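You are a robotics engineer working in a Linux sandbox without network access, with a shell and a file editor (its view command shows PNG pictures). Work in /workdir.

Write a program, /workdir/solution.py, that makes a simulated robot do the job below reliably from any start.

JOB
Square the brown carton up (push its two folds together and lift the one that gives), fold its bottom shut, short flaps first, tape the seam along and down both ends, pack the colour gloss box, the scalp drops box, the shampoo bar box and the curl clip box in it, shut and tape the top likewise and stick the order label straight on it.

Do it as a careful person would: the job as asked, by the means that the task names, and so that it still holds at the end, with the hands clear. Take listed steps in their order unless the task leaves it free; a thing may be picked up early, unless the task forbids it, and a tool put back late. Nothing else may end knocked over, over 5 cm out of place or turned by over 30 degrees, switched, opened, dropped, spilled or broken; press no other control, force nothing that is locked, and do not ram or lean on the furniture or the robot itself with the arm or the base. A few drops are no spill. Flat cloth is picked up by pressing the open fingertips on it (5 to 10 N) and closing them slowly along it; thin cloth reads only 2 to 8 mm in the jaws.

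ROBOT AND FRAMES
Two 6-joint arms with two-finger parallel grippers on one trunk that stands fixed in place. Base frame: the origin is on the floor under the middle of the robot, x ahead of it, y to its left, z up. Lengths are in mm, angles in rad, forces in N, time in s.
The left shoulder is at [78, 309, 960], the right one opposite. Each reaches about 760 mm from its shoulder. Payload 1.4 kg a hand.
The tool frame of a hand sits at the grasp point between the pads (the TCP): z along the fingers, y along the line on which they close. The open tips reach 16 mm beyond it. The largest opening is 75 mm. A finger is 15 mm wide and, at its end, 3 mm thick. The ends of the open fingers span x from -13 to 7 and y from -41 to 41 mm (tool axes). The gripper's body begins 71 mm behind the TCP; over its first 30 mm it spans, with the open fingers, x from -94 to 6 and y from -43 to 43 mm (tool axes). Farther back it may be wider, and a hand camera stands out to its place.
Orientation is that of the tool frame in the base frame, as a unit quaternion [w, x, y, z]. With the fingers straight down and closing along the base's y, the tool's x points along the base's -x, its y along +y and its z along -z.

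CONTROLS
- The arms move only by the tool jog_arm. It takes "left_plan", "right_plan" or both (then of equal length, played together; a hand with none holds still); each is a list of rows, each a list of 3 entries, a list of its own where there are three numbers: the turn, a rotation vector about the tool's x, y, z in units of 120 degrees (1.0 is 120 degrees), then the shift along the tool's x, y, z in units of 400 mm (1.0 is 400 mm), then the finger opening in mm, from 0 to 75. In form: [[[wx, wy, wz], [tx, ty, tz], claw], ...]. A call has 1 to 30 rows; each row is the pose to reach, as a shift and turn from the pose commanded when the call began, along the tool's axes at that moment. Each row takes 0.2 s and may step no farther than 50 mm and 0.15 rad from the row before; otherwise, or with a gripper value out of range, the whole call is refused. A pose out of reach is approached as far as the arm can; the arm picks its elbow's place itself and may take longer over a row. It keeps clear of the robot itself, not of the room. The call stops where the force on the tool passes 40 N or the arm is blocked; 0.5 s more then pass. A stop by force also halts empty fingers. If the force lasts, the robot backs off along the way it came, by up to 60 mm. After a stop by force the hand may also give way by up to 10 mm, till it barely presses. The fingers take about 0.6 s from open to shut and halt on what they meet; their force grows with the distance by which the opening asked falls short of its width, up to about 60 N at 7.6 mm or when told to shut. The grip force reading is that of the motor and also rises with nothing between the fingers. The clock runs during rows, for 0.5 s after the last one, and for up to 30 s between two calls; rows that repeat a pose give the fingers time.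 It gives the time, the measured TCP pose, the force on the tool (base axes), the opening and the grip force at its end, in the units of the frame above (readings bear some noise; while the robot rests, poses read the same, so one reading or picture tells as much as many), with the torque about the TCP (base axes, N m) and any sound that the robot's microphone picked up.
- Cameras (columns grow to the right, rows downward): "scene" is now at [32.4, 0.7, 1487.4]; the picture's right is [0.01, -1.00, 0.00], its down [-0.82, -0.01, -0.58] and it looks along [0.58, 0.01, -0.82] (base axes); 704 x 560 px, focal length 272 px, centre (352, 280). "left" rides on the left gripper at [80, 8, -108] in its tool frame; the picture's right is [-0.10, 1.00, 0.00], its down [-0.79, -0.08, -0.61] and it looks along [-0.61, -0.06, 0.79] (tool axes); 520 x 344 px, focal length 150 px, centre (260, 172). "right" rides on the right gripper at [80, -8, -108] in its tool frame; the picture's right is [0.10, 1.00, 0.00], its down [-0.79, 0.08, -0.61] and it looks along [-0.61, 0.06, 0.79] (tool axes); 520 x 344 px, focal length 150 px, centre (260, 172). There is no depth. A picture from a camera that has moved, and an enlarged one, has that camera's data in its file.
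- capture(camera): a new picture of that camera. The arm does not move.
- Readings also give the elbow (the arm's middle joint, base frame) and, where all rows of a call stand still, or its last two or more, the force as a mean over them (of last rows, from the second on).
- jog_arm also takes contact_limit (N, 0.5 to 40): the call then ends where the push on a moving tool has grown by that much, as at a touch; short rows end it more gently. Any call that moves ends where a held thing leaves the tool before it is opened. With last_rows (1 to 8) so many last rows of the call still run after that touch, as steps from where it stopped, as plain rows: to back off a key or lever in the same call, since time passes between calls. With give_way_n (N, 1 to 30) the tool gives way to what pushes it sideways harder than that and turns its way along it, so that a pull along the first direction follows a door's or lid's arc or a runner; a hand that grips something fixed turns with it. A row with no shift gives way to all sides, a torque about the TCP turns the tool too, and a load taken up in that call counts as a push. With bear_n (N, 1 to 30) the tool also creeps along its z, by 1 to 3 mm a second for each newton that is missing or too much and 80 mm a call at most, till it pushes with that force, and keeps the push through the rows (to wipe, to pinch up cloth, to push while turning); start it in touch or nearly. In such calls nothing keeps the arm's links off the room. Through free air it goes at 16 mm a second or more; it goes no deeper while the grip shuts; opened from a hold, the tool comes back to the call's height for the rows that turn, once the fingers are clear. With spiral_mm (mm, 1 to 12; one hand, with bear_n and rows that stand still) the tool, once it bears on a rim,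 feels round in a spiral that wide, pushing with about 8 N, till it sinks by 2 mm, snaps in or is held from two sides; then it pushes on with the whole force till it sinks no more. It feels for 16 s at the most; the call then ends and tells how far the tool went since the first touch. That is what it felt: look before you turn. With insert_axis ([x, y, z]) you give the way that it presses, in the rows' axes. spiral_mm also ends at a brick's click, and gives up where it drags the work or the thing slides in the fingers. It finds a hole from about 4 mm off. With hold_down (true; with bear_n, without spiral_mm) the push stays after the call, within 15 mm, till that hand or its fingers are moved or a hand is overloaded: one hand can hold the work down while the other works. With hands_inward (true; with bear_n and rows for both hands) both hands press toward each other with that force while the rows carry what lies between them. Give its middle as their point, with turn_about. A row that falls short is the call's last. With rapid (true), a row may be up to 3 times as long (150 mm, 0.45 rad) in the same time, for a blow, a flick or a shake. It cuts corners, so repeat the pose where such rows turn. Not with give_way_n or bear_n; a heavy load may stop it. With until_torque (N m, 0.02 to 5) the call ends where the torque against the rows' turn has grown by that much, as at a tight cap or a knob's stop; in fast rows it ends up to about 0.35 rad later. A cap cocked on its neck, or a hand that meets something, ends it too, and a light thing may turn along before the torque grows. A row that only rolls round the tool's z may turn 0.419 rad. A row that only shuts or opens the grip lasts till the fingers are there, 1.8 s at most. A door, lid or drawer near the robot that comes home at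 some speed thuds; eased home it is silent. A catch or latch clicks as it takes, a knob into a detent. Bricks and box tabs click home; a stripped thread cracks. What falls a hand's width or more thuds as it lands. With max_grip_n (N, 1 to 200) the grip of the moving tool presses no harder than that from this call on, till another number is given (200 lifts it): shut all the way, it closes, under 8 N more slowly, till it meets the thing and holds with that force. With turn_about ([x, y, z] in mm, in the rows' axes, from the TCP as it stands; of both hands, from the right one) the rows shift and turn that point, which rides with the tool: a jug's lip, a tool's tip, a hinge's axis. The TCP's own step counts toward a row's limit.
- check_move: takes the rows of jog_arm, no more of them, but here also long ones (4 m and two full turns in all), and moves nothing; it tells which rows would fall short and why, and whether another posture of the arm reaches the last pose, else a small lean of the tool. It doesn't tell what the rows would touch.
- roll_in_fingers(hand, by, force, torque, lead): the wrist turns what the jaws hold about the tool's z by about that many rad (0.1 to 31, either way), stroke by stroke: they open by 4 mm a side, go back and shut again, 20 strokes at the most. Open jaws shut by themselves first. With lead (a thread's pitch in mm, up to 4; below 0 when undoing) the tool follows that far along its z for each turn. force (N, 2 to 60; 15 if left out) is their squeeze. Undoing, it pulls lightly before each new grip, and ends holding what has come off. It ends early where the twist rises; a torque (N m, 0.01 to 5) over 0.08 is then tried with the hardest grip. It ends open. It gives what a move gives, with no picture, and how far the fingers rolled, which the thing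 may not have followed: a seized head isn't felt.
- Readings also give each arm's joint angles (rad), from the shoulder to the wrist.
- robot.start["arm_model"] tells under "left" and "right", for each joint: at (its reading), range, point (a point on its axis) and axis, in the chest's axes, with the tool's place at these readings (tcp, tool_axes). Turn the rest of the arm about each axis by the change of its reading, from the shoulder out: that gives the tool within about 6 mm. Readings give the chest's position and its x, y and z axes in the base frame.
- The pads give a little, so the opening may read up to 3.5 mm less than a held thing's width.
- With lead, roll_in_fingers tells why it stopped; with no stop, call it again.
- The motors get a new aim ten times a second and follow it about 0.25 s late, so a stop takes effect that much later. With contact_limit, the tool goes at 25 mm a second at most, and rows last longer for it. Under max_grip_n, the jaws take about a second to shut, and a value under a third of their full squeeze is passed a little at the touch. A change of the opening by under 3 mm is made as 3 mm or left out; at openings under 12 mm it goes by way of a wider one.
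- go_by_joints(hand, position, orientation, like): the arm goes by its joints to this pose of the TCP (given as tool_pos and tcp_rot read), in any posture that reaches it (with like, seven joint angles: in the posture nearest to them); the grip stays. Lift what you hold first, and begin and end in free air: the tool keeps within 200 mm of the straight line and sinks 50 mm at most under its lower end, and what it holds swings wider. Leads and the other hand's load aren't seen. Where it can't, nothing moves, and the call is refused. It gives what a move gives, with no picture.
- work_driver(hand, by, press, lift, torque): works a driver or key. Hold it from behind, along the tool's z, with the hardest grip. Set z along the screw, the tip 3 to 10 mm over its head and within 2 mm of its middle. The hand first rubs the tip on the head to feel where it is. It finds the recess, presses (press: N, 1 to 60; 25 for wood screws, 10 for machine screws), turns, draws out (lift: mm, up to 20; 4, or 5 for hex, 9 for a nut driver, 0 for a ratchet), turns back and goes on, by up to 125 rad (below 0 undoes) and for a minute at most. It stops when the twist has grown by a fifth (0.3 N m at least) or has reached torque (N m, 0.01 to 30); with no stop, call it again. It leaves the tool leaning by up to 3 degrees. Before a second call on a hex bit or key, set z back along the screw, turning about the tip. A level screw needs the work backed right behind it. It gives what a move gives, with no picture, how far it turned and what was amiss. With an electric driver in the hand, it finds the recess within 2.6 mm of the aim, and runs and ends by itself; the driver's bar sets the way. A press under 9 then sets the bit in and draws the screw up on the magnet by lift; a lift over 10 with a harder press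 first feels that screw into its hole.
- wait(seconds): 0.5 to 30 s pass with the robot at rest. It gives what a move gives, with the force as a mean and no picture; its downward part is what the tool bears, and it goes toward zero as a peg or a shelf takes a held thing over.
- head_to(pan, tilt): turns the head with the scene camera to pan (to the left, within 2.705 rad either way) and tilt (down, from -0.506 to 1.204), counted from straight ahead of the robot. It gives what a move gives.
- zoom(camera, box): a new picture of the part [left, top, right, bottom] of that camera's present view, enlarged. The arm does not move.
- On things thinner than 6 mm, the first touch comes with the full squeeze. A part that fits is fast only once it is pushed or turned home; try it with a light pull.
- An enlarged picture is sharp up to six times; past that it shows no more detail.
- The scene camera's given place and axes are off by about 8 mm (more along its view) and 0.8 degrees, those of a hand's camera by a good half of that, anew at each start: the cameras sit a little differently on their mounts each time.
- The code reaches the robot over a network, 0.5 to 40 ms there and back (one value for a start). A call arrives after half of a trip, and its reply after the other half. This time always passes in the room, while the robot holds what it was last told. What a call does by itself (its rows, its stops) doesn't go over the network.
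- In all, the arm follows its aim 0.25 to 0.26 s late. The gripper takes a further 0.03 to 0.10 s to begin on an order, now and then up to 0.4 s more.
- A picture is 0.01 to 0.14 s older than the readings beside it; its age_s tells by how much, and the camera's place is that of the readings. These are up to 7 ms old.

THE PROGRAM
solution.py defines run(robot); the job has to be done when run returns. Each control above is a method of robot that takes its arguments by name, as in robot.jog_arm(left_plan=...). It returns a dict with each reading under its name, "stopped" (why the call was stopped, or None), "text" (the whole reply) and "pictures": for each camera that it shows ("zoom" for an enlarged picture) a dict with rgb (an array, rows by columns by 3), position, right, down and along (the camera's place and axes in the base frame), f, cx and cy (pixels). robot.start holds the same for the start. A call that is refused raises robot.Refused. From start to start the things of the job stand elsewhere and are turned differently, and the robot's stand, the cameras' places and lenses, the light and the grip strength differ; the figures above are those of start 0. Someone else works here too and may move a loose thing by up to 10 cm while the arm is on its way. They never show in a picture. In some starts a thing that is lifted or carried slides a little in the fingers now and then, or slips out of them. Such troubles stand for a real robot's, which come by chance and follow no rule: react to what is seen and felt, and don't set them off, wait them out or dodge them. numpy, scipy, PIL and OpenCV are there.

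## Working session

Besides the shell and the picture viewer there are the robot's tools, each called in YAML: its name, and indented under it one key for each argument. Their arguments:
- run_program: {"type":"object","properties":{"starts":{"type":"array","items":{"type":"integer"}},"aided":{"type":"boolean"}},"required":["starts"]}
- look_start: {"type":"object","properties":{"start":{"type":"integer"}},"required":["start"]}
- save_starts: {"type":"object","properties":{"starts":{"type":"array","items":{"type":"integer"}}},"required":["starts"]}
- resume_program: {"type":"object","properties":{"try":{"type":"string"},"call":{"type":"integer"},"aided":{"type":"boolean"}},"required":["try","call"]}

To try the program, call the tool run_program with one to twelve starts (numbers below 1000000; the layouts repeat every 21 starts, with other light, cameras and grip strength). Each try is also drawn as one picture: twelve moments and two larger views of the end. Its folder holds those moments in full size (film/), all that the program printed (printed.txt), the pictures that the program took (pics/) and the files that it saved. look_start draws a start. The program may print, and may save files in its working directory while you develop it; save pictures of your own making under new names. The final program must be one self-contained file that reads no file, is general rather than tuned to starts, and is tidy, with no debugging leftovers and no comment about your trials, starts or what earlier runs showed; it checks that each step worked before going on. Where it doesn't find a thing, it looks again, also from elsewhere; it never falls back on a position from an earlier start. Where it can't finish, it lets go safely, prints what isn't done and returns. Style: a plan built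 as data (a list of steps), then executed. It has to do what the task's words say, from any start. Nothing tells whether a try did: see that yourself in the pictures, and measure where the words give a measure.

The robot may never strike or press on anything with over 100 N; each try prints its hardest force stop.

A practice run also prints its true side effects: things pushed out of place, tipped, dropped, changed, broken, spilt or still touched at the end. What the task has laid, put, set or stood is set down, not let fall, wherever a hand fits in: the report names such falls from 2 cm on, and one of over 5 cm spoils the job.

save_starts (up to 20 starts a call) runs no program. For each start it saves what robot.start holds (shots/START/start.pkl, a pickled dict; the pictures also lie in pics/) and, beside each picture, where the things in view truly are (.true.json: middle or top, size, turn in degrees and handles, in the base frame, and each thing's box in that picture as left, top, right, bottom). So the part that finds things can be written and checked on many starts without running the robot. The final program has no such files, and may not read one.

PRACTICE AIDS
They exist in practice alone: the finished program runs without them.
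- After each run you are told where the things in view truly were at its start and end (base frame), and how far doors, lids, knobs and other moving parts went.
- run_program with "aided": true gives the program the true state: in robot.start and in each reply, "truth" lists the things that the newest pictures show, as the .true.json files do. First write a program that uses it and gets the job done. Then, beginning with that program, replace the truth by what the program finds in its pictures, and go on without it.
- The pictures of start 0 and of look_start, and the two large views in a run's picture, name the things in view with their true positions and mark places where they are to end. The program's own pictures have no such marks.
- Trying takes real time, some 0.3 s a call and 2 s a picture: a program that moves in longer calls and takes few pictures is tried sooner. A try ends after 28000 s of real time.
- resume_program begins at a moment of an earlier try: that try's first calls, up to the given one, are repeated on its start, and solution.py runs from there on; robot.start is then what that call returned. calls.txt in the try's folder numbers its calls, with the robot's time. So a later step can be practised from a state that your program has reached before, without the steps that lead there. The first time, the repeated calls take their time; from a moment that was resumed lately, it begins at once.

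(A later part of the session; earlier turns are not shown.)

View /workdir/runs/096_start45/film.png

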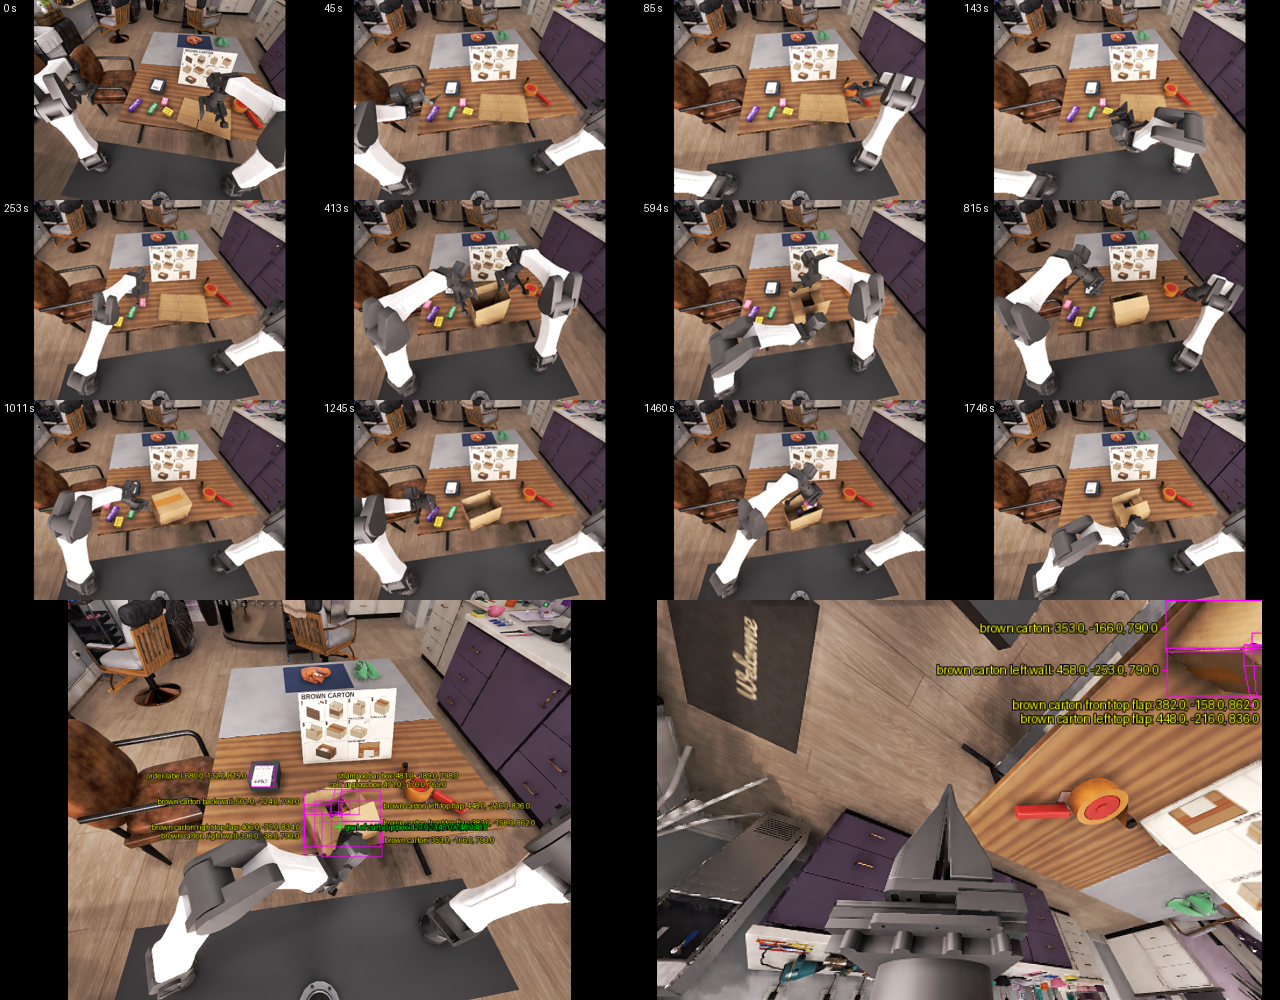

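```bash
cd /workdir; wc -l src/*.py; cat src/10_geometry.py src/20_arms.py
```

```text
   195 src/10_geometry.py
   476 src/20_arms.py
    99 src/30_things.py
   208 src/40_eyes.py
   253 src/45_fit.py
   240 src/60_job.py
    71 src/62_survey.py
   268 src/64_carry.py
   327 src/70_carton.py
   231 src/72_flaps.py
   119 src/74_tape.py
    32 src/76_pack.py
   141 src/78_label.py
    79 src/80_plan.py
  2739 total
"""Makes up a flat carton, packs four boxes in it, tapes it shut and labels it.

Lengths are in mm, forces in N, and angles in degrees except those of the joints.
"""
from contextlib import suppress
from dataclasses import dataclass, field, replace
from functools import cached_property, lru_cache
from itertools import combinations, product

import cv2
import numpy as np
from scipy import ndimage, optimize, sparse
from scipy.spatial.transform import Rotation

# ---------------------------------------------------------------- geometry

EX, EY, EZ = np.eye(3)
ZERO = np.zeros(3)


class Failed(Exception):
    """A step did not come out as it should."""


class Crowded(Failed):
    """An arm has no room for its move."""


def vec(*values):
    return np.array(values, float)


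def grid(*ranges):
    return [vec(*values) for values in product(*(np.arange(*limits) for limits in ranges))]


def norm(v):
    return float(np.linalg.norm(v))


def unit(v):
    return np.asarray(v, float) / norm(v)


def sin(degrees):
    return np.sin(np.radians(degrees))


def cos(degrees):
    return np.cos(np.radians(degrees))


def heading(degrees):
    return vec(cos(degrees), sin(degrees), 0)


def azimuth(v):
    return float(np.degrees(np.arctan2(v[1], v[0])))


def wrap(degrees, period=360):
    return (degrees + period / 2) % period - period / 2


def level(v):
    return vec(v[0], v[1], 0)


def rot(axis, degrees):
    return Rotation.from_rotvec(unit(axis) * np.radians(degrees)).as_matrix()


def rotvec(R):
    return Rotation.from_matrix(R).as_rotvec()


def turned(v):
    return Rotation.from_rotvec(v).as_matrix()


def frame(z, x=None, y=None):
    """Axes with the given z, and x or y as near to the given one as can be."""
    z = unit(z)
    if x is None:
        x = np.cross(y, z)
    x = unit(x - z * (z @ x))
    return np.column_stack([x, np.cross(z, x), z])


@dataclass
class Solid:
    """A box in space: its middle, its axes as columns, and its size along them."""
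    centre: np.ndarray
    axes: np.ndarray
    size: np.ndarray

    def at(self, x, y, z):
        return self.centre + self.axes @ vec(x, y, z)

    @property
    def yaw(self):
        return azimuth(self.axes[:, 0])

    def bears(self, part):
        """A solid given in this one's axes, as it is in space."""
        return replace(part, centre=self.at(*part.centre), axes=self.axes @ part.axes)

    def local(self, other):
        """A solid as it is in this one's axes."""
        return replace(other, centre=(other.centre - self.centre) @ self.axes, axes=self.axes.T @ other.axes)

    def moved(self, shift, twist=0.0):
        return replace(self, centre=self.centre + shift, axes=rot(EZ, twist) @ self.axes)

    def corners(self):
        return self.centre + np.array(list(product((-0.5, 0.5), repeat=3))) * self.size @ self.axes.T

    def edges(self, eye=None):
        """The two ends of each edge, in its own axes."""
        corners = np.array(list(product((-0.5, 0.5), repeat=3))) * self.size
        return np.array([(corners[i], corners[i | bit]) for bit in (4, 2, 1) for i in range(8) if not i & bit])

    def slabs(self):
        """The normals of its pairs of faces, and their distances from the middle."""
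        return self.axes.T, self.size / 2

    def outline(self):
        """Points along the edges, as spheres of no size."""
        points = np.concatenate([np.linspace(a, b, int(norm(b - a) / 20) + 2) for a, b in Solid.edges(self)])
        return np.column_stack([self.centre + points @ self.axes.T, np.zeros(len(points))])

    def hides(self, eye, points):
        normals, halves = self.slabs()
        start, run = normals @ (eye - self.centre), (points - eye) @ normals.T + 1e-9
        crossings = np.sort([(side * np.maximum(halves - 0.3, 0) - start) / run for side in (-1, 1)], axis=0)
        return crossings[0].max(1).clip(0) < crossings[1].min(1).clip(None, 1)


class Drum(Solid):
    """A cylinder along its z."""

    def edges(self, eye=EX):
        """Its rims, and its two flanks as they show from the eye."""
        local, (radius, _, half) = (eye - self.centre) @ self.axes, self.size / 2
        spread = np.degrees(np.arccos(min(radius / max(norm(local[:2]), 1), 1)))
        flanks = [[radius * heading(azimuth(local) + side * spread) + z * EZ for z in (-half, half)] for side in (-1, 1)]
        return np.array(flanks + [[radius * heading(a + b) + z * EZ for b in (-6, 6)] for a in range(0, 360, 12) for z in (-half, half)])

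    def slabs(self):
        normals = np.array([EZ] + [heading(a) for a in range(0, 180, 20)])
        return normals @ self.axes.T, np.r_[self.size[2], np.full(9, 0.98 * self.size[0])] / 2


def place_of(thing):
    return vec(*thing.centre[:2], thing.yaw)


def standing(x, y, floor, yaw, size):
    return Solid(vec(x, y, floor + size[2] / 2), rot(EZ, yaw), vec(*size))


def gaps(spheres, solids):
    """Distance of each sphere (x, y, z, radius) from the nearest of the solids."""
    centres, axes, sizes = (np.array([getattr(s, k) for s in solids]) for k in ("centre", "axes", "size"))
    d = np.abs((spheres[None, :, :3] - centres[:, None]) @ axes) - sizes[:, None] / 2
    return (np.linalg.norm(np.maximum(d, 0), axis=2) + np.minimum(d.max(2), 0)).min(0) - spheres[:, 3]


def clearance(solids, others):
    return float(gaps(np.vstack([solid.outline() for solid in solids]), others).min())


BARELY = 0.05


def best_of(options, checks, enough=np.inf):
    """The best of some (cost, option) pairs, and its ease: the least that its checks give, 1 at most.

    An option is worth its ease less its cost, and much less if it can barely be done.
    The checks are drawn one by one, and no more of them once the option cannot win; the first option that is easy enough ends the search.
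    """
    best, easy, worth = None, -np.inf, -np.inf
    for cost, option in sorted(options, key=lambda pair: pair[0]):
        if 1 - cost <= worth or easy >= enough:
            break
        ease = 1.0
        for value in checks(option):
            ease = min(ease, value - (value < BARELY))
            if ease - cost <= worth:
                break
        else:
            best, easy, worth = option, ease, ease - cost
    return best, easy


# ---------------------------------------------------------------- the arms

SIDE = {"left": 1, "right": -1}
OTHER = {"left": "right", "right": "left"}
DOWN = np.diag([-1.0, 1.0, -1.0])
LOW = vec(-2.583, -1.536, 0.30, -1.536, 0.035, -2.059)
HIGH = vec(3.019, 2.059, 3.054, 1.536, 3.107, 2.059)
STIFFNESS = vec(80, 80, 80, 10, 10, 10)
FRICTION = np.radians([0.42, 1.3, 1.3, 1.4, 1.0, 0.7])
SAG = np.radians([0.04, 0.06, 0.06, 0.5, 0.9, 0.9])
UPPER_ARM, FOREARM, FOREARM_RISE = 264.0, np.hypot(245, 60), np.arctan2(60, 245)
STRETCH = 515.0
TIP = 16.0
OPEN = 75.0


def shoulder_of(hand):
    return vec(60, 300 * SIDE[hand], 960)


def inverse(hand, p, R):
    """Joint angles for a tool pose, or for the nearest one to which the arm stretches."""
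    s = SIDE[hand]
    z = R[:, 2]
    w = p - 166.3 * z - 44 * R[:, 0] - shoulder_of(hand)
    yaw = np.arctan2(w[1], w[0])
    out, across = vec(np.cos(yaw), np.sin(yaw), 0), vec(-np.sin(yaw), np.cos(yaw), 0)
    pitch = np.arctan2(-z[2], z @ out)
    r, h = np.hypot(w[0], w[1]) - 20 - 74 * np.cos(pitch), w[2] + 74 * np.sin(pitch)
    r, h = vec(r, h) * min(1, STRETCH / np.hypot(r, h))
    span = np.hypot(r, h)
    shoulder = np.arctan2(r, h) - np.arccos(np.clip((UPPER_ARM**2 + span**2 - FOREARM**2) / (2 * UPPER_ARM * span), -1, 1))
    fore = FOREARM_RISE - np.arctan2(h - UPPER_ARM * np.cos(shoulder), r - UPPER_ARM * np.sin(shoulder))
    elbow = fore - shoulder + np.pi / 2
    x0 = -np.sin(pitch) * out - np.cos(pitch) * EZ
    roll = np.arctan2(-R[:, 1] @ x0, R[:, 0] @ x0)
    return vec(-s * yaw, shoulder, elbow, pitch - fore, np.pi / 2 + s * np.arcsin(np.clip(z @ across, -1, 1)), -s * roll)


def turn_about(axis, angle):
    R, i, j = np.eye(3), (axis + 1) % 3, (axis + 2) % 3
    R[i, i] = R[j, j] = np.cos(angle)
    R[j, i] = np.sin(angle)
    R[i, j] = -R[j, i]
    return R


def chain(hand, q):
    """Tool position and axes, and a point on and the direction of each joint's axis."""
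    s = SIDE[hand]
    R0 = turn_about(2, -s * q[0])
    R1 = R0 @ turn_about(1, q[1])
    R2 = R1 @ turn_about(1, q[2] - np.pi / 2)
    R3 = R2 @ turn_about(1, q[3])
    R4 = R3 @ turn_about(2, s * (q[4] - np.pi / 2))
    R5 = R4 @ turn_about(0, -s * q[5])
    base = shoulder_of(hand)
    shoulder = base + 20 * R0[:, 0]
    elbow = shoulder + UPPER_ARM * R1[:, 2]
    wrist = elbow + R2 @ vec(245, 0, 60)
    hub = wrist + 74 * R3[:, 0]
    tcp = hub + R5 @ vec(166.3, 0, -44)
    axes = np.array([-s * EZ, R0[:, 1], R0[:, 1], R0[:, 1], s * R3[:, 2], -s * R4[:, 0]])
    return tcp, np.column_stack([-R5[:, 2], R5[:, 1], R5[:, 0]]), np.array([base, shoulder, elbow, wrist, hub, hub]), axes


def jacobian(hand, q):
    tcp, _, points, axes = chain(hand, q)
    return np.vstack([np.cross(axes, tcp - points).T / 1000, axes.T])


def droop(hand, q):
    """How far the gears, behind the readings, give way to the arm's own weight."""
    tcp, R, points, axes = chain(hand, q)
    centres = [*(points[1:4] + points[2:5]) / 2, tcp + R @ vec(-40, 0, -110)]
    torque = np.zeros(6)
    for centre, weight, joints in zip(centres, (12.8, 9.8, 4.4, 7.4), (2, 3, 4, 6)):
        torque[:joints] += (axes * np.cross((centre - points) / 1000, -weight * EZ)).sum(1)[:joints]
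    return SAG * torque


@dataclass
class Way:
    """A waypoint: TCP position, tool axes, opening, and the force and torque to exert there. None keeps the last."""
    p: np.ndarray = None
    R: np.ndarray = None
    grip: float = None
    force: np.ndarray = None
    torque: np.ndarray = None

    def after(self, last):
        return replace(last, **{k: v for k, v in vars(self).items() if v is not None})

    def toward(self, other, f):
        R = self.R @ Rotation.from_rotvec(rotvec(self.R.T @ other.R) * f).as_matrix()
        return Way(self.p + f * (other.p - self.p), R, other.grip,
                   self.force + f * (other.force - self.force), self.torque + f * (other.torque - self.torque))

    def moved(self, shift, force=None):
        return replace(self, p=self.p + shift, force=self.force if force is None else force)

    @property
    def tip(self):
        return self.p + TIP * self.R[:, 2]


def tip_at(point, R, grip=0.0, force=ZERO):
    return Way(point - TIP * R[:, 2], R, grip, force, np.cross(TIP * R[:, 2], force) / 1000)


def touching(point, way, R, push=0.0):
    """The shut fingertips' foremost corner on a face, pushing this way into it; a push under 0 is a gap of so many mm."""
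    corner = vec(-2.5, 0, 0) + vec(6.5, 3, 0) * np.clip(5 * way @ R, -1, 1)
    return tip_at(point - R @ corner - max(-push, 0) * way, R, force=max(push, 0) * way)


@dataclass
class Load:
    """What a hand holds, in tool axes: its weight, its centre of mass and spheres that wrap it."""
    weight: float = 0.0
    centre: np.ndarray = field(default_factory=lambda: ZERO)
    spheres: np.ndarray = field(default_factory=lambda: np.empty((0, 4)))


@lru_cache(maxsize=None)
def hand_spheres(hand, grip):
    """Spheres that wrap the fingers (from the tips on), the gripper and its camera, in tool axes."""
    finger = [(-3, 2, 11, 6), (-3, 3, 0, 8), (-5, 5, -15, 10), (-6, 7, -34, 12), (-24, 7, -38, 11), (-8, 11, -56, 15), (-34, 11, -58, 15), (-60, 9, -63, 12)]
    fingers = [(x, s * (grip / 2 + y), z, r) for x, y, z, r in finger for s in (1, -1)]
    body = [(x, y, -88, 22) for x in (-76, -44, -12) for y in (-26, 0, 26)]
    motor = [(-44, 0, -125, 36), (-44, 0, -166, 40)]
    camera = [(80, 8 * SIDE[hand], -108, 20), (52, 4 * SIDE[hand], -112, 14), (22, 0, -112, 16)]
    return np.array(fingers + body + motor + camera, float)


class Arm:
    """One arm's true state, and what its soft joints must be told to get where they should be.

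    Apart from what they sag, its true joint angles lie by zero off their readings, and the whole arm by shift off its drawing.
    """

    def __init__(self, hand, reading):
        self.hand, self.zero, self.shift = hand, np.zeros(6), ZERO
        self.sense = np.zeros(6, int)
        self.load = Load()
        self.goal = Way(None, DOWN, OPEN, ZERO, ZERO)
        self.read(reading)
        self.command = self.reading.copy()
        self.relax()

    def relax(self):
        """Aim at where the tool is, with no push, and forget what was learnt about friction."""
        self.goal = Way(self.p, self.R, self.goal.grip, ZERO, ZERO)
        self.band = np.array([-FRICTION, FRICTION])

    def read(self, reading):
        self.reading = np.delete(reading[self.hand + "_joint angles"], 2)
        self.width = reading[self.hand + "_width"]
        q = self.reading + self.zero
        self.q = q + droop(self.hand, q) - SAG * self.effort(self.goal, q)
        self.p, self.R = self.pose(self.q)

    def pose(self, q):
        p, R = chain(self.hand, q)[:2]
        return p + self.shift, R

    def solve(self, way):
        return inverse(self.hand, way.p - self.shift, way.R)

    def margin(self, way):
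        """How far the joint nearest to a limit is from it at this waypoint; 50 mm short of full stretch count as a radian."""
        q = self.solve(way)
        span = (UPPER_ARM + FOREARM) * np.cos((q[2] - FOREARM_RISE) / 2)
        return float(min((q - self.zero - LOW).min(), (HIGH + self.zero - q).min(), (STRETCH - 0.5 - span) / 50))

    @property
    def tip(self):
        return self.p + TIP * self.R[:, 2]

    @property
    def tool(self):
        return Solid(self.p, self.R, ZERO)

    def spheres(self, q, grip, loaded=True):
        tcp, R, (_, shoulder, elbow, wrist, hub, _), axes = chain(self.hand, q)
        local = np.vstack([hand_spheres(self.hand, round(grip)), (self.load if loaded else Load()).spheres])
        motor = [(*(wrist + f * (hub - wrist) + 65 * SIDE[self.hand] * axes[4]), 45) for f in (1.15, 0.55)]
        forearm = [(*(wrist + f * (elbow - wrist)), r) for f, r in ((0, 54), (0.25, 46), (0.5, 48), (0.75, 58), (1, 58))]
        upper_arm = [(*(elbow + f * (shoulder - elbow)), 55) for f in (0.25, 0.5)]
        return np.vstack([np.column_stack([tcp + local[:, :3] @ R.T, local[:, 3]]), motor, forearm, upper_arm]) + np.r_[self.shift, 0]

    def spheres_at(self, way):
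        return self.spheres(self.solve(way), way.grip)

    def effort(self, way, q):
        """The joints' torques that bear the load and exert the force wanted."""
        up = self.load.weight * EZ
        return jacobian(self.hand, q).T @ np.r_[way.force + up, way.torque + np.cross(way.R @ self.load.centre / 1000, up)]

    def lead(self, way, q):
        """By how much a command must differ from the true joint angles, were there no friction."""
        return self.effort(way, q) * (1 / STIFFNESS + SAG) - droop(self.hand, q) - self.zero

    def commands(self, ways):
        """Joint commands that lead the waypoints by what friction and force take."""
        at, out = self.q.copy(), []
        for way in ways:
            q = self.solve(way)
            moves = np.abs(q - at) > 0.0015
            self.sense = np.where(moves, np.sign(q - at), self.sense).astype(int)
            at = np.where(moves, q, at)
            friction = np.where(self.sense > 0, self.band[1], np.where(self.sense < 0, self.band[0], 0))
            out.append(np.clip(at + friction + self.lead(way, q), LOW + 0.015, HIGH - 0.015))
        return out

    def learn(self, before):
        """After a move through free air: take the lag of each joint that slid as its friction."""
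        lag = self.command - self.q - self.lead(self.goal, self.q)
        short = (self.solve(self.goal) - self.q) * self.sense > 0
        for j, sense in enumerate(self.sense):
            if sense and (short[j] or abs(self.q[j] - before[j]) > 0.003):
                self.band[int(sense > 0), j] = sense * np.clip(sense * lag[j], 0, 2.2 * FRICTION[j])

    def miss(self):
        return norm(self.p - self.goal.p), np.degrees(norm(rotvec(self.R.T @ self.goal.R)))


def apart(a, b):
    """The gap between two sets of spheres."""
    return float((np.linalg.norm(a[:, None, :3] - b[None, :, :3], axis=2) - a[:, None, 3] - b[None, :, 3]).min())


class Router:
    """Finds a way through free air for one arm, in joint space."""
    STRIDE = 0.06
    ROOM = vec(0.15, 0.15, 0.45, 0.12, 0.25, 0.12)

    def __init__(self, arm, goal, solids, other=None):
        self.arm, self.solids, self.other = arm, solids, other
        self.clear = 28.0
        self.grips = {arm.goal.grip, goal.grip}
        self.start, self.end = arm.solve(arm.goal), arm.solve(goal)
        self.ends = [(s[:, :3], self.gaps(s)) for s in map(self.spheres, (self.start, self.end))]

    def spheres(self, q):
        return np.vstack([self.arm.spheres(q, grip) for grip in self.grips])

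    def gaps(self, spheres):
        gap = gaps(spheres, self.solids)
        if self.other is not None:
            between = np.linalg.norm(spheres[:, None, :3] - self.other[None, :, :3], axis=2) - self.other[None, :, 3]
            gap = np.minimum(gap, between.min(1) - spheres[:, 3] - 15)
        return gap

    def free(self, q):
        """Clear of everything; near either end of the way, by as little as the end itself is."""
        spheres = self.spheres(q)
        need = np.min([gap - 4 + 0.15 * np.linalg.norm(spheres[:, :3] - at, axis=1) for at, gap in self.ends], 0)
        return bool((self.gaps(spheres) >= np.minimum(need, self.clear)).all())

    def within(self, q):
        """Well off the joints' limits and off full stretch."""
        return np.clip(q, LOW + self.arm.zero + self.ROOM, HIGH + self.arm.zero - self.ROOM * vec(1, 1, 0.3, 1, 1, 1))

    def line(self, a, b):
        n = int(np.abs(b - a).max() / self.STRIDE) + 1
        return [a + (b - a) * k / n for k in range(1, n + 1)]

    def open(self, *nodes):
        return all(self.free(q) for a, b in zip(nodes, nodes[1:]) for q in self.line(a, b))

    def retreats(self, q):
        """Postures that lie a clear stretch up or back from this one."""
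        p, R = self.arm.pose(q)
        shifts = [d * r for r in (50, 110, 180) for d in (EZ, -R[:, 2], unit(EZ - R[:, 2]))]
        postures = (self.within(self.arm.solve(Way(p + shift, R))) for shift in shifts)
        return [q] + [r for r in postures if self.open(q, r)]

    def nodes(self):
        if self.open(self.start, self.end):
            return [self.start, self.end]
        firsts, lasts = self.retreats(self.start), self.retreats(self.end)

        def length(vias):
            return np.abs(np.diff([self.start, *vias, self.end], axis=0)).max(1).sum()

        for vias in sorted(product(firsts, lasts), key=length)[:40]:
            if self.open(*vias):
                return [self.start, *vias, self.end]
        rng = np.random.default_rng(0)
        for spread in np.linspace(0.2, 1.0, 250):
            a, b = firsts[rng.integers(len(firsts))], lasts[rng.integers(len(lasts))]
            via = self.within(a + rng.random() * (b - a) + spread * rng.normal(size=6) * vec(0.7, 0.6, 0.6, 0.8, 0.6, 0.4))
            if self.free(via) and self.open(a, via, b):
                return [self.start, a, via, b, self.end]
        return None

    def path(self):
        nodes = self.nodes()
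        if nodes is None:
            self.clear = 10.0
            nodes = self.nodes()
        return nodes and [q for a, b in zip(nodes, nodes[1:]) if norm(b - a) > 1e-6 for q in self.line(a, b)] + [self.end]


class Body:
    """Moves the two arms."""

    def __init__(self, robot):
        self.robot = robot
        self.last = robot.start
        self.arms = {hand: Arm(hand, self.last) for hand in SIDE}
        self.left, self.right = self.arms["left"], self.arms["right"]

    def take(self, reply):
        self.last = reply
        for arm in self.arms.values():
            arm.read(reply)
        return reply

    def spheres(self):
        return np.vstack([arm.spheres(arm.q, arm.width, loaded=False) for arm in self.arms.values()])

    def wait(self, seconds):
        self.take(self.robot.wait(seconds=seconds))

    def play(self, rows, **options):
        """Send joint commands with openings, cut up to suit the limits of a row and of a call."""
        def told(h, q):
            return chain(h, q)[:2]

        poses = {h: [told(h, self.arms[h].command) + (None, self.arms[h].command)] for h in rows}
        for row in zip(*rows.values()):
            parts = 1
            for h, (q, _) in zip(rows, row):
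                (p, R), (p0, R0) = told(h, q), poses[h][-1][:2]
                parts = max(parts, int(norm(p - p0) / 46) + 1, int(norm(rotvec(R0.T @ R)) / 0.14) + 1)
            for h, (q, grip) in zip(rows, row):
                poses[h] += [told(h, part) + (grip, part) for part in np.linspace(poses[h][-1][3], q, parts + 1)[1:]]
        done, total = 0, len(poses[next(iter(rows))]) - 1
        while done < total:
            end = done + 1
            while end < min(done + 30, total) and all(np.trace(ps[done][1].T @ ps[end + 1][1]) > -0.5 for ps in poses.values()):
                end += 1
            plans = {}
            for h, ps in poses.items():
                p0, R0 = ps[done][:2]
                plans[h + "_plan"] = [[(rotvec(R0.T @ R) / np.radians(120)).tolist(), (R0.T @ (p - p0) / 400).tolist(), float(grip)]
                                      for p, R, grip, _ in ps[done + 1:end + 1]]
            reply = self.take(self.robot.jog_arm(**plans, **options))
            cut_short = reply["stopped"] or "out of reach" in reply["text"]
            for h, ps in poses.items():
                self.arms[h].command = self.arms[h].reading.copy() if cut_short else ps[end][3]
            if cut_short:
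                raise Failed("a hand has run into something or lost its hold") if reply["stopped"] else Crowded("the arms are in each other's way")
            done = end

    def move(self, left=None, right=None, step=35, turn=7, hold=0, exact=0, **options):
        """Straight from waypoint to waypoint, by at most step and turn a row; with exact, set right at the end so many times."""
        paths = {}
        for h, ways in (("left", left), ("right", right)):
            if ways is not None:
                paths[h] = [self.arms[h].goal]
                for way in ways if isinstance(ways, list) else [ways]:
                    paths[h].append(way.after(paths[h][-1]))
        fine = {h: [] for h in paths}
        for i in range(1, max(map(len, paths.values()))):
            legs = {h: (path[min(i - 1, len(path) - 1)], path[min(i, len(path) - 1)]) for h, path in paths.items()}
            n = max(int(max(norm(b.p - a.p) / step, np.degrees(norm(rotvec(a.R.T @ b.R))) / turn, norm(b.force - a.force) / 3) - 1e-6) + 1
                    for a, b in legs.values())
            for h, (a, b) in legs.items():
                fine[h] += [a.toward(b, k / n) for k in range(1, n + 1)]
        for _ in range(exact + 1):
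            before, rows = {h: self.arms[h].q.copy() for h in fine}, {}
            for h, ways in fine.items():
                ways = ways + ways[-1:] * max(hold, 2 if exact else 0)
                rows[h] = list(zip(self.arms[h].commands(ways), (way.grip for way in ways)))
                self.arms[h].goal = ways[-1]
            self.play(rows, **options)
            for h in fine:
                if exact and self.arms[h].miss()[0] < 20 and self.arms[h].margin(self.arms[h].goal) > 0.02:
                    self.arms[h].learn(before[h])
            if all(off < 1.5 and turned < 0.7 for off, turned in (self.arms[h].miss() for h in fine)):
                break
            fine = {h: ways[-1:] for h, ways in fine.items()}

    def back_off(self, hand, solids):
        """Up and back from the work, whichever way keeps the hand clearest of it and of the other arm."""
        arm, other = self.arms[hand], self.arms[OTHER[hand]]
        beside = other.spheres_at(other.goal)

        def room(shift):
            ways = [arm.goal.moved(f * shift) for f in (0.15, 0.3, 0.5, 0.75, 1)]
            return sum(np.minimum(gaps(arm.spheres_at(way), solids), 10).sum() + min(apart(arm.spheres_at(way), beside), 45)
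                       + 200 * min(arm.margin(way) - 0.05, 0) for way in ways) + shift[2] / 10

        if gaps(arm.spheres_at(arm.goal), solids).min() < 20 or apart(arm.spheres_at(arm.goal), beside) < 40:
            ways = [way for way in map(unit, grid((-2, 3, 1), (-2, 3, 1), (1, 4, 2))) if way @ arm.R[:, 2] < 0]
            self.move(**{hand: arm.goal.moved(max((70 * way for way in ways), key=room))}, step=12)

    def follow(self, paths, goals, exact):
        """Along paths in joint space, all ending together."""
        n = max(len(path) for path in paths.values()) * 2 // 3 + 1
        ways = {}
        for h, path in paths.items():
            ways[h] = [Way(*self.arms[h].pose(path[int(np.ceil(len(path) * k / n)) - 1]), goals[h].grip if 3 * k > n else None, ZERO, ZERO)
                       for k in range(1, n)] + [goals[h]]
        self.move(**ways, step=46, turn=8)
        for h in paths:
            self.remind(h)
        if any(self.arms[h].miss()[0] > 45 for h in paths):
            raise Failed("an arm was held up on its way")
        if exact:
            self.move(**{h: Way() for h in paths}, exact=exact)

    def remind(self, hand):
        """Give the arm its command as a whole, since rows only tell it how far to go on."""
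        q = self.arms[hand].command
        p, R = chain(hand, q)[:2]
        with suppress(self.robot.Refused):
            self.take(self.robot.go_by_joints(hand=hand, position=p.tolist(), like=np.insert(q, 2, 0).tolist(),
                                              orientation=np.roll(Rotation.from_matrix(R).as_quat(), 1).tolist()))

    def halt(self, hand):
        """Stay where the hand is, and stop pushing."""
        arm = self.arms[hand]
        arm.command = arm.reading.copy()
        self.remind(hand)
        arm.relax()

    def routes(self, solids, goals):
        """The legs that take the hands to their goals, each a path for one hand or, where they stay well apart, for both."""
        if len(goals) == 2:
            paths = {h: Router(self.arms[h], goals[h], solids).path() for h in goals}
            if all(paths.values()) and all(apart(*(self.arms[h].spheres(path[int(f * (len(path) - 1))], goals[h].grip) for h, path in paths.items())) > 70
                                           for f in np.linspace(0, 1, 25)):
                return [paths]
        for order in (list(goals), list(goals)[::-1])[:len(goals)]:
            there, legs = {h: arm.spheres_at(arm.goal) for h, arm in self.arms.items()}, []
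            for h in order:
                legs.append({h: Router(self.arms[h], goals[h], solids, there[OTHER[h]]).path()})
                there[h] = self.arms[h].spheres_at(goals[h])
            if all(path for leg in legs for path in leg.values()):
                return legs
        raise Crowded("no free way for the arm")

    def travel(self, solids, exact=0, **goals):
        """Through free air, round the solids and round each other; hands that are hemmed in back off first."""
        goals = {h: way.after(replace(self.arms[h].goal, force=ZERO, torque=ZERO)) for h, way in goals.items()}
        for last_try in (False, False, True):
            try:
                for paths in self.routes(solids, goals):
                    self.follow(paths, goals, exact)
                return
            except Crowded:
                if last_try:
                    raise
            for hand in goals:
                self.halt(hand)
            for hand in goals:
                with suppress(Crowded):
                    self.back_off(hand, solids)

    def eases(self, hand, stations, snug=False):
        """How comfortably the arm takes these waypoints, each among its solids: 1 with room to spare, 0 at a limit or in touch.

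        The fingertips may touch, and the rest of the fingers needs less room than the hand; in a snug place, hardly any.
        """
        arm = self.arms[hand]
        for way, _ in stations:
            yield arm.margin(way) / 0.3
        for way, solids in stations:
            gap = gaps(arm.spheres(arm.solve(way), way.grip, loaded=False), solids)
            yield min(gap[6:16].min() / 12 + 0.8 * snug, gap[16:].min() / 25)
```

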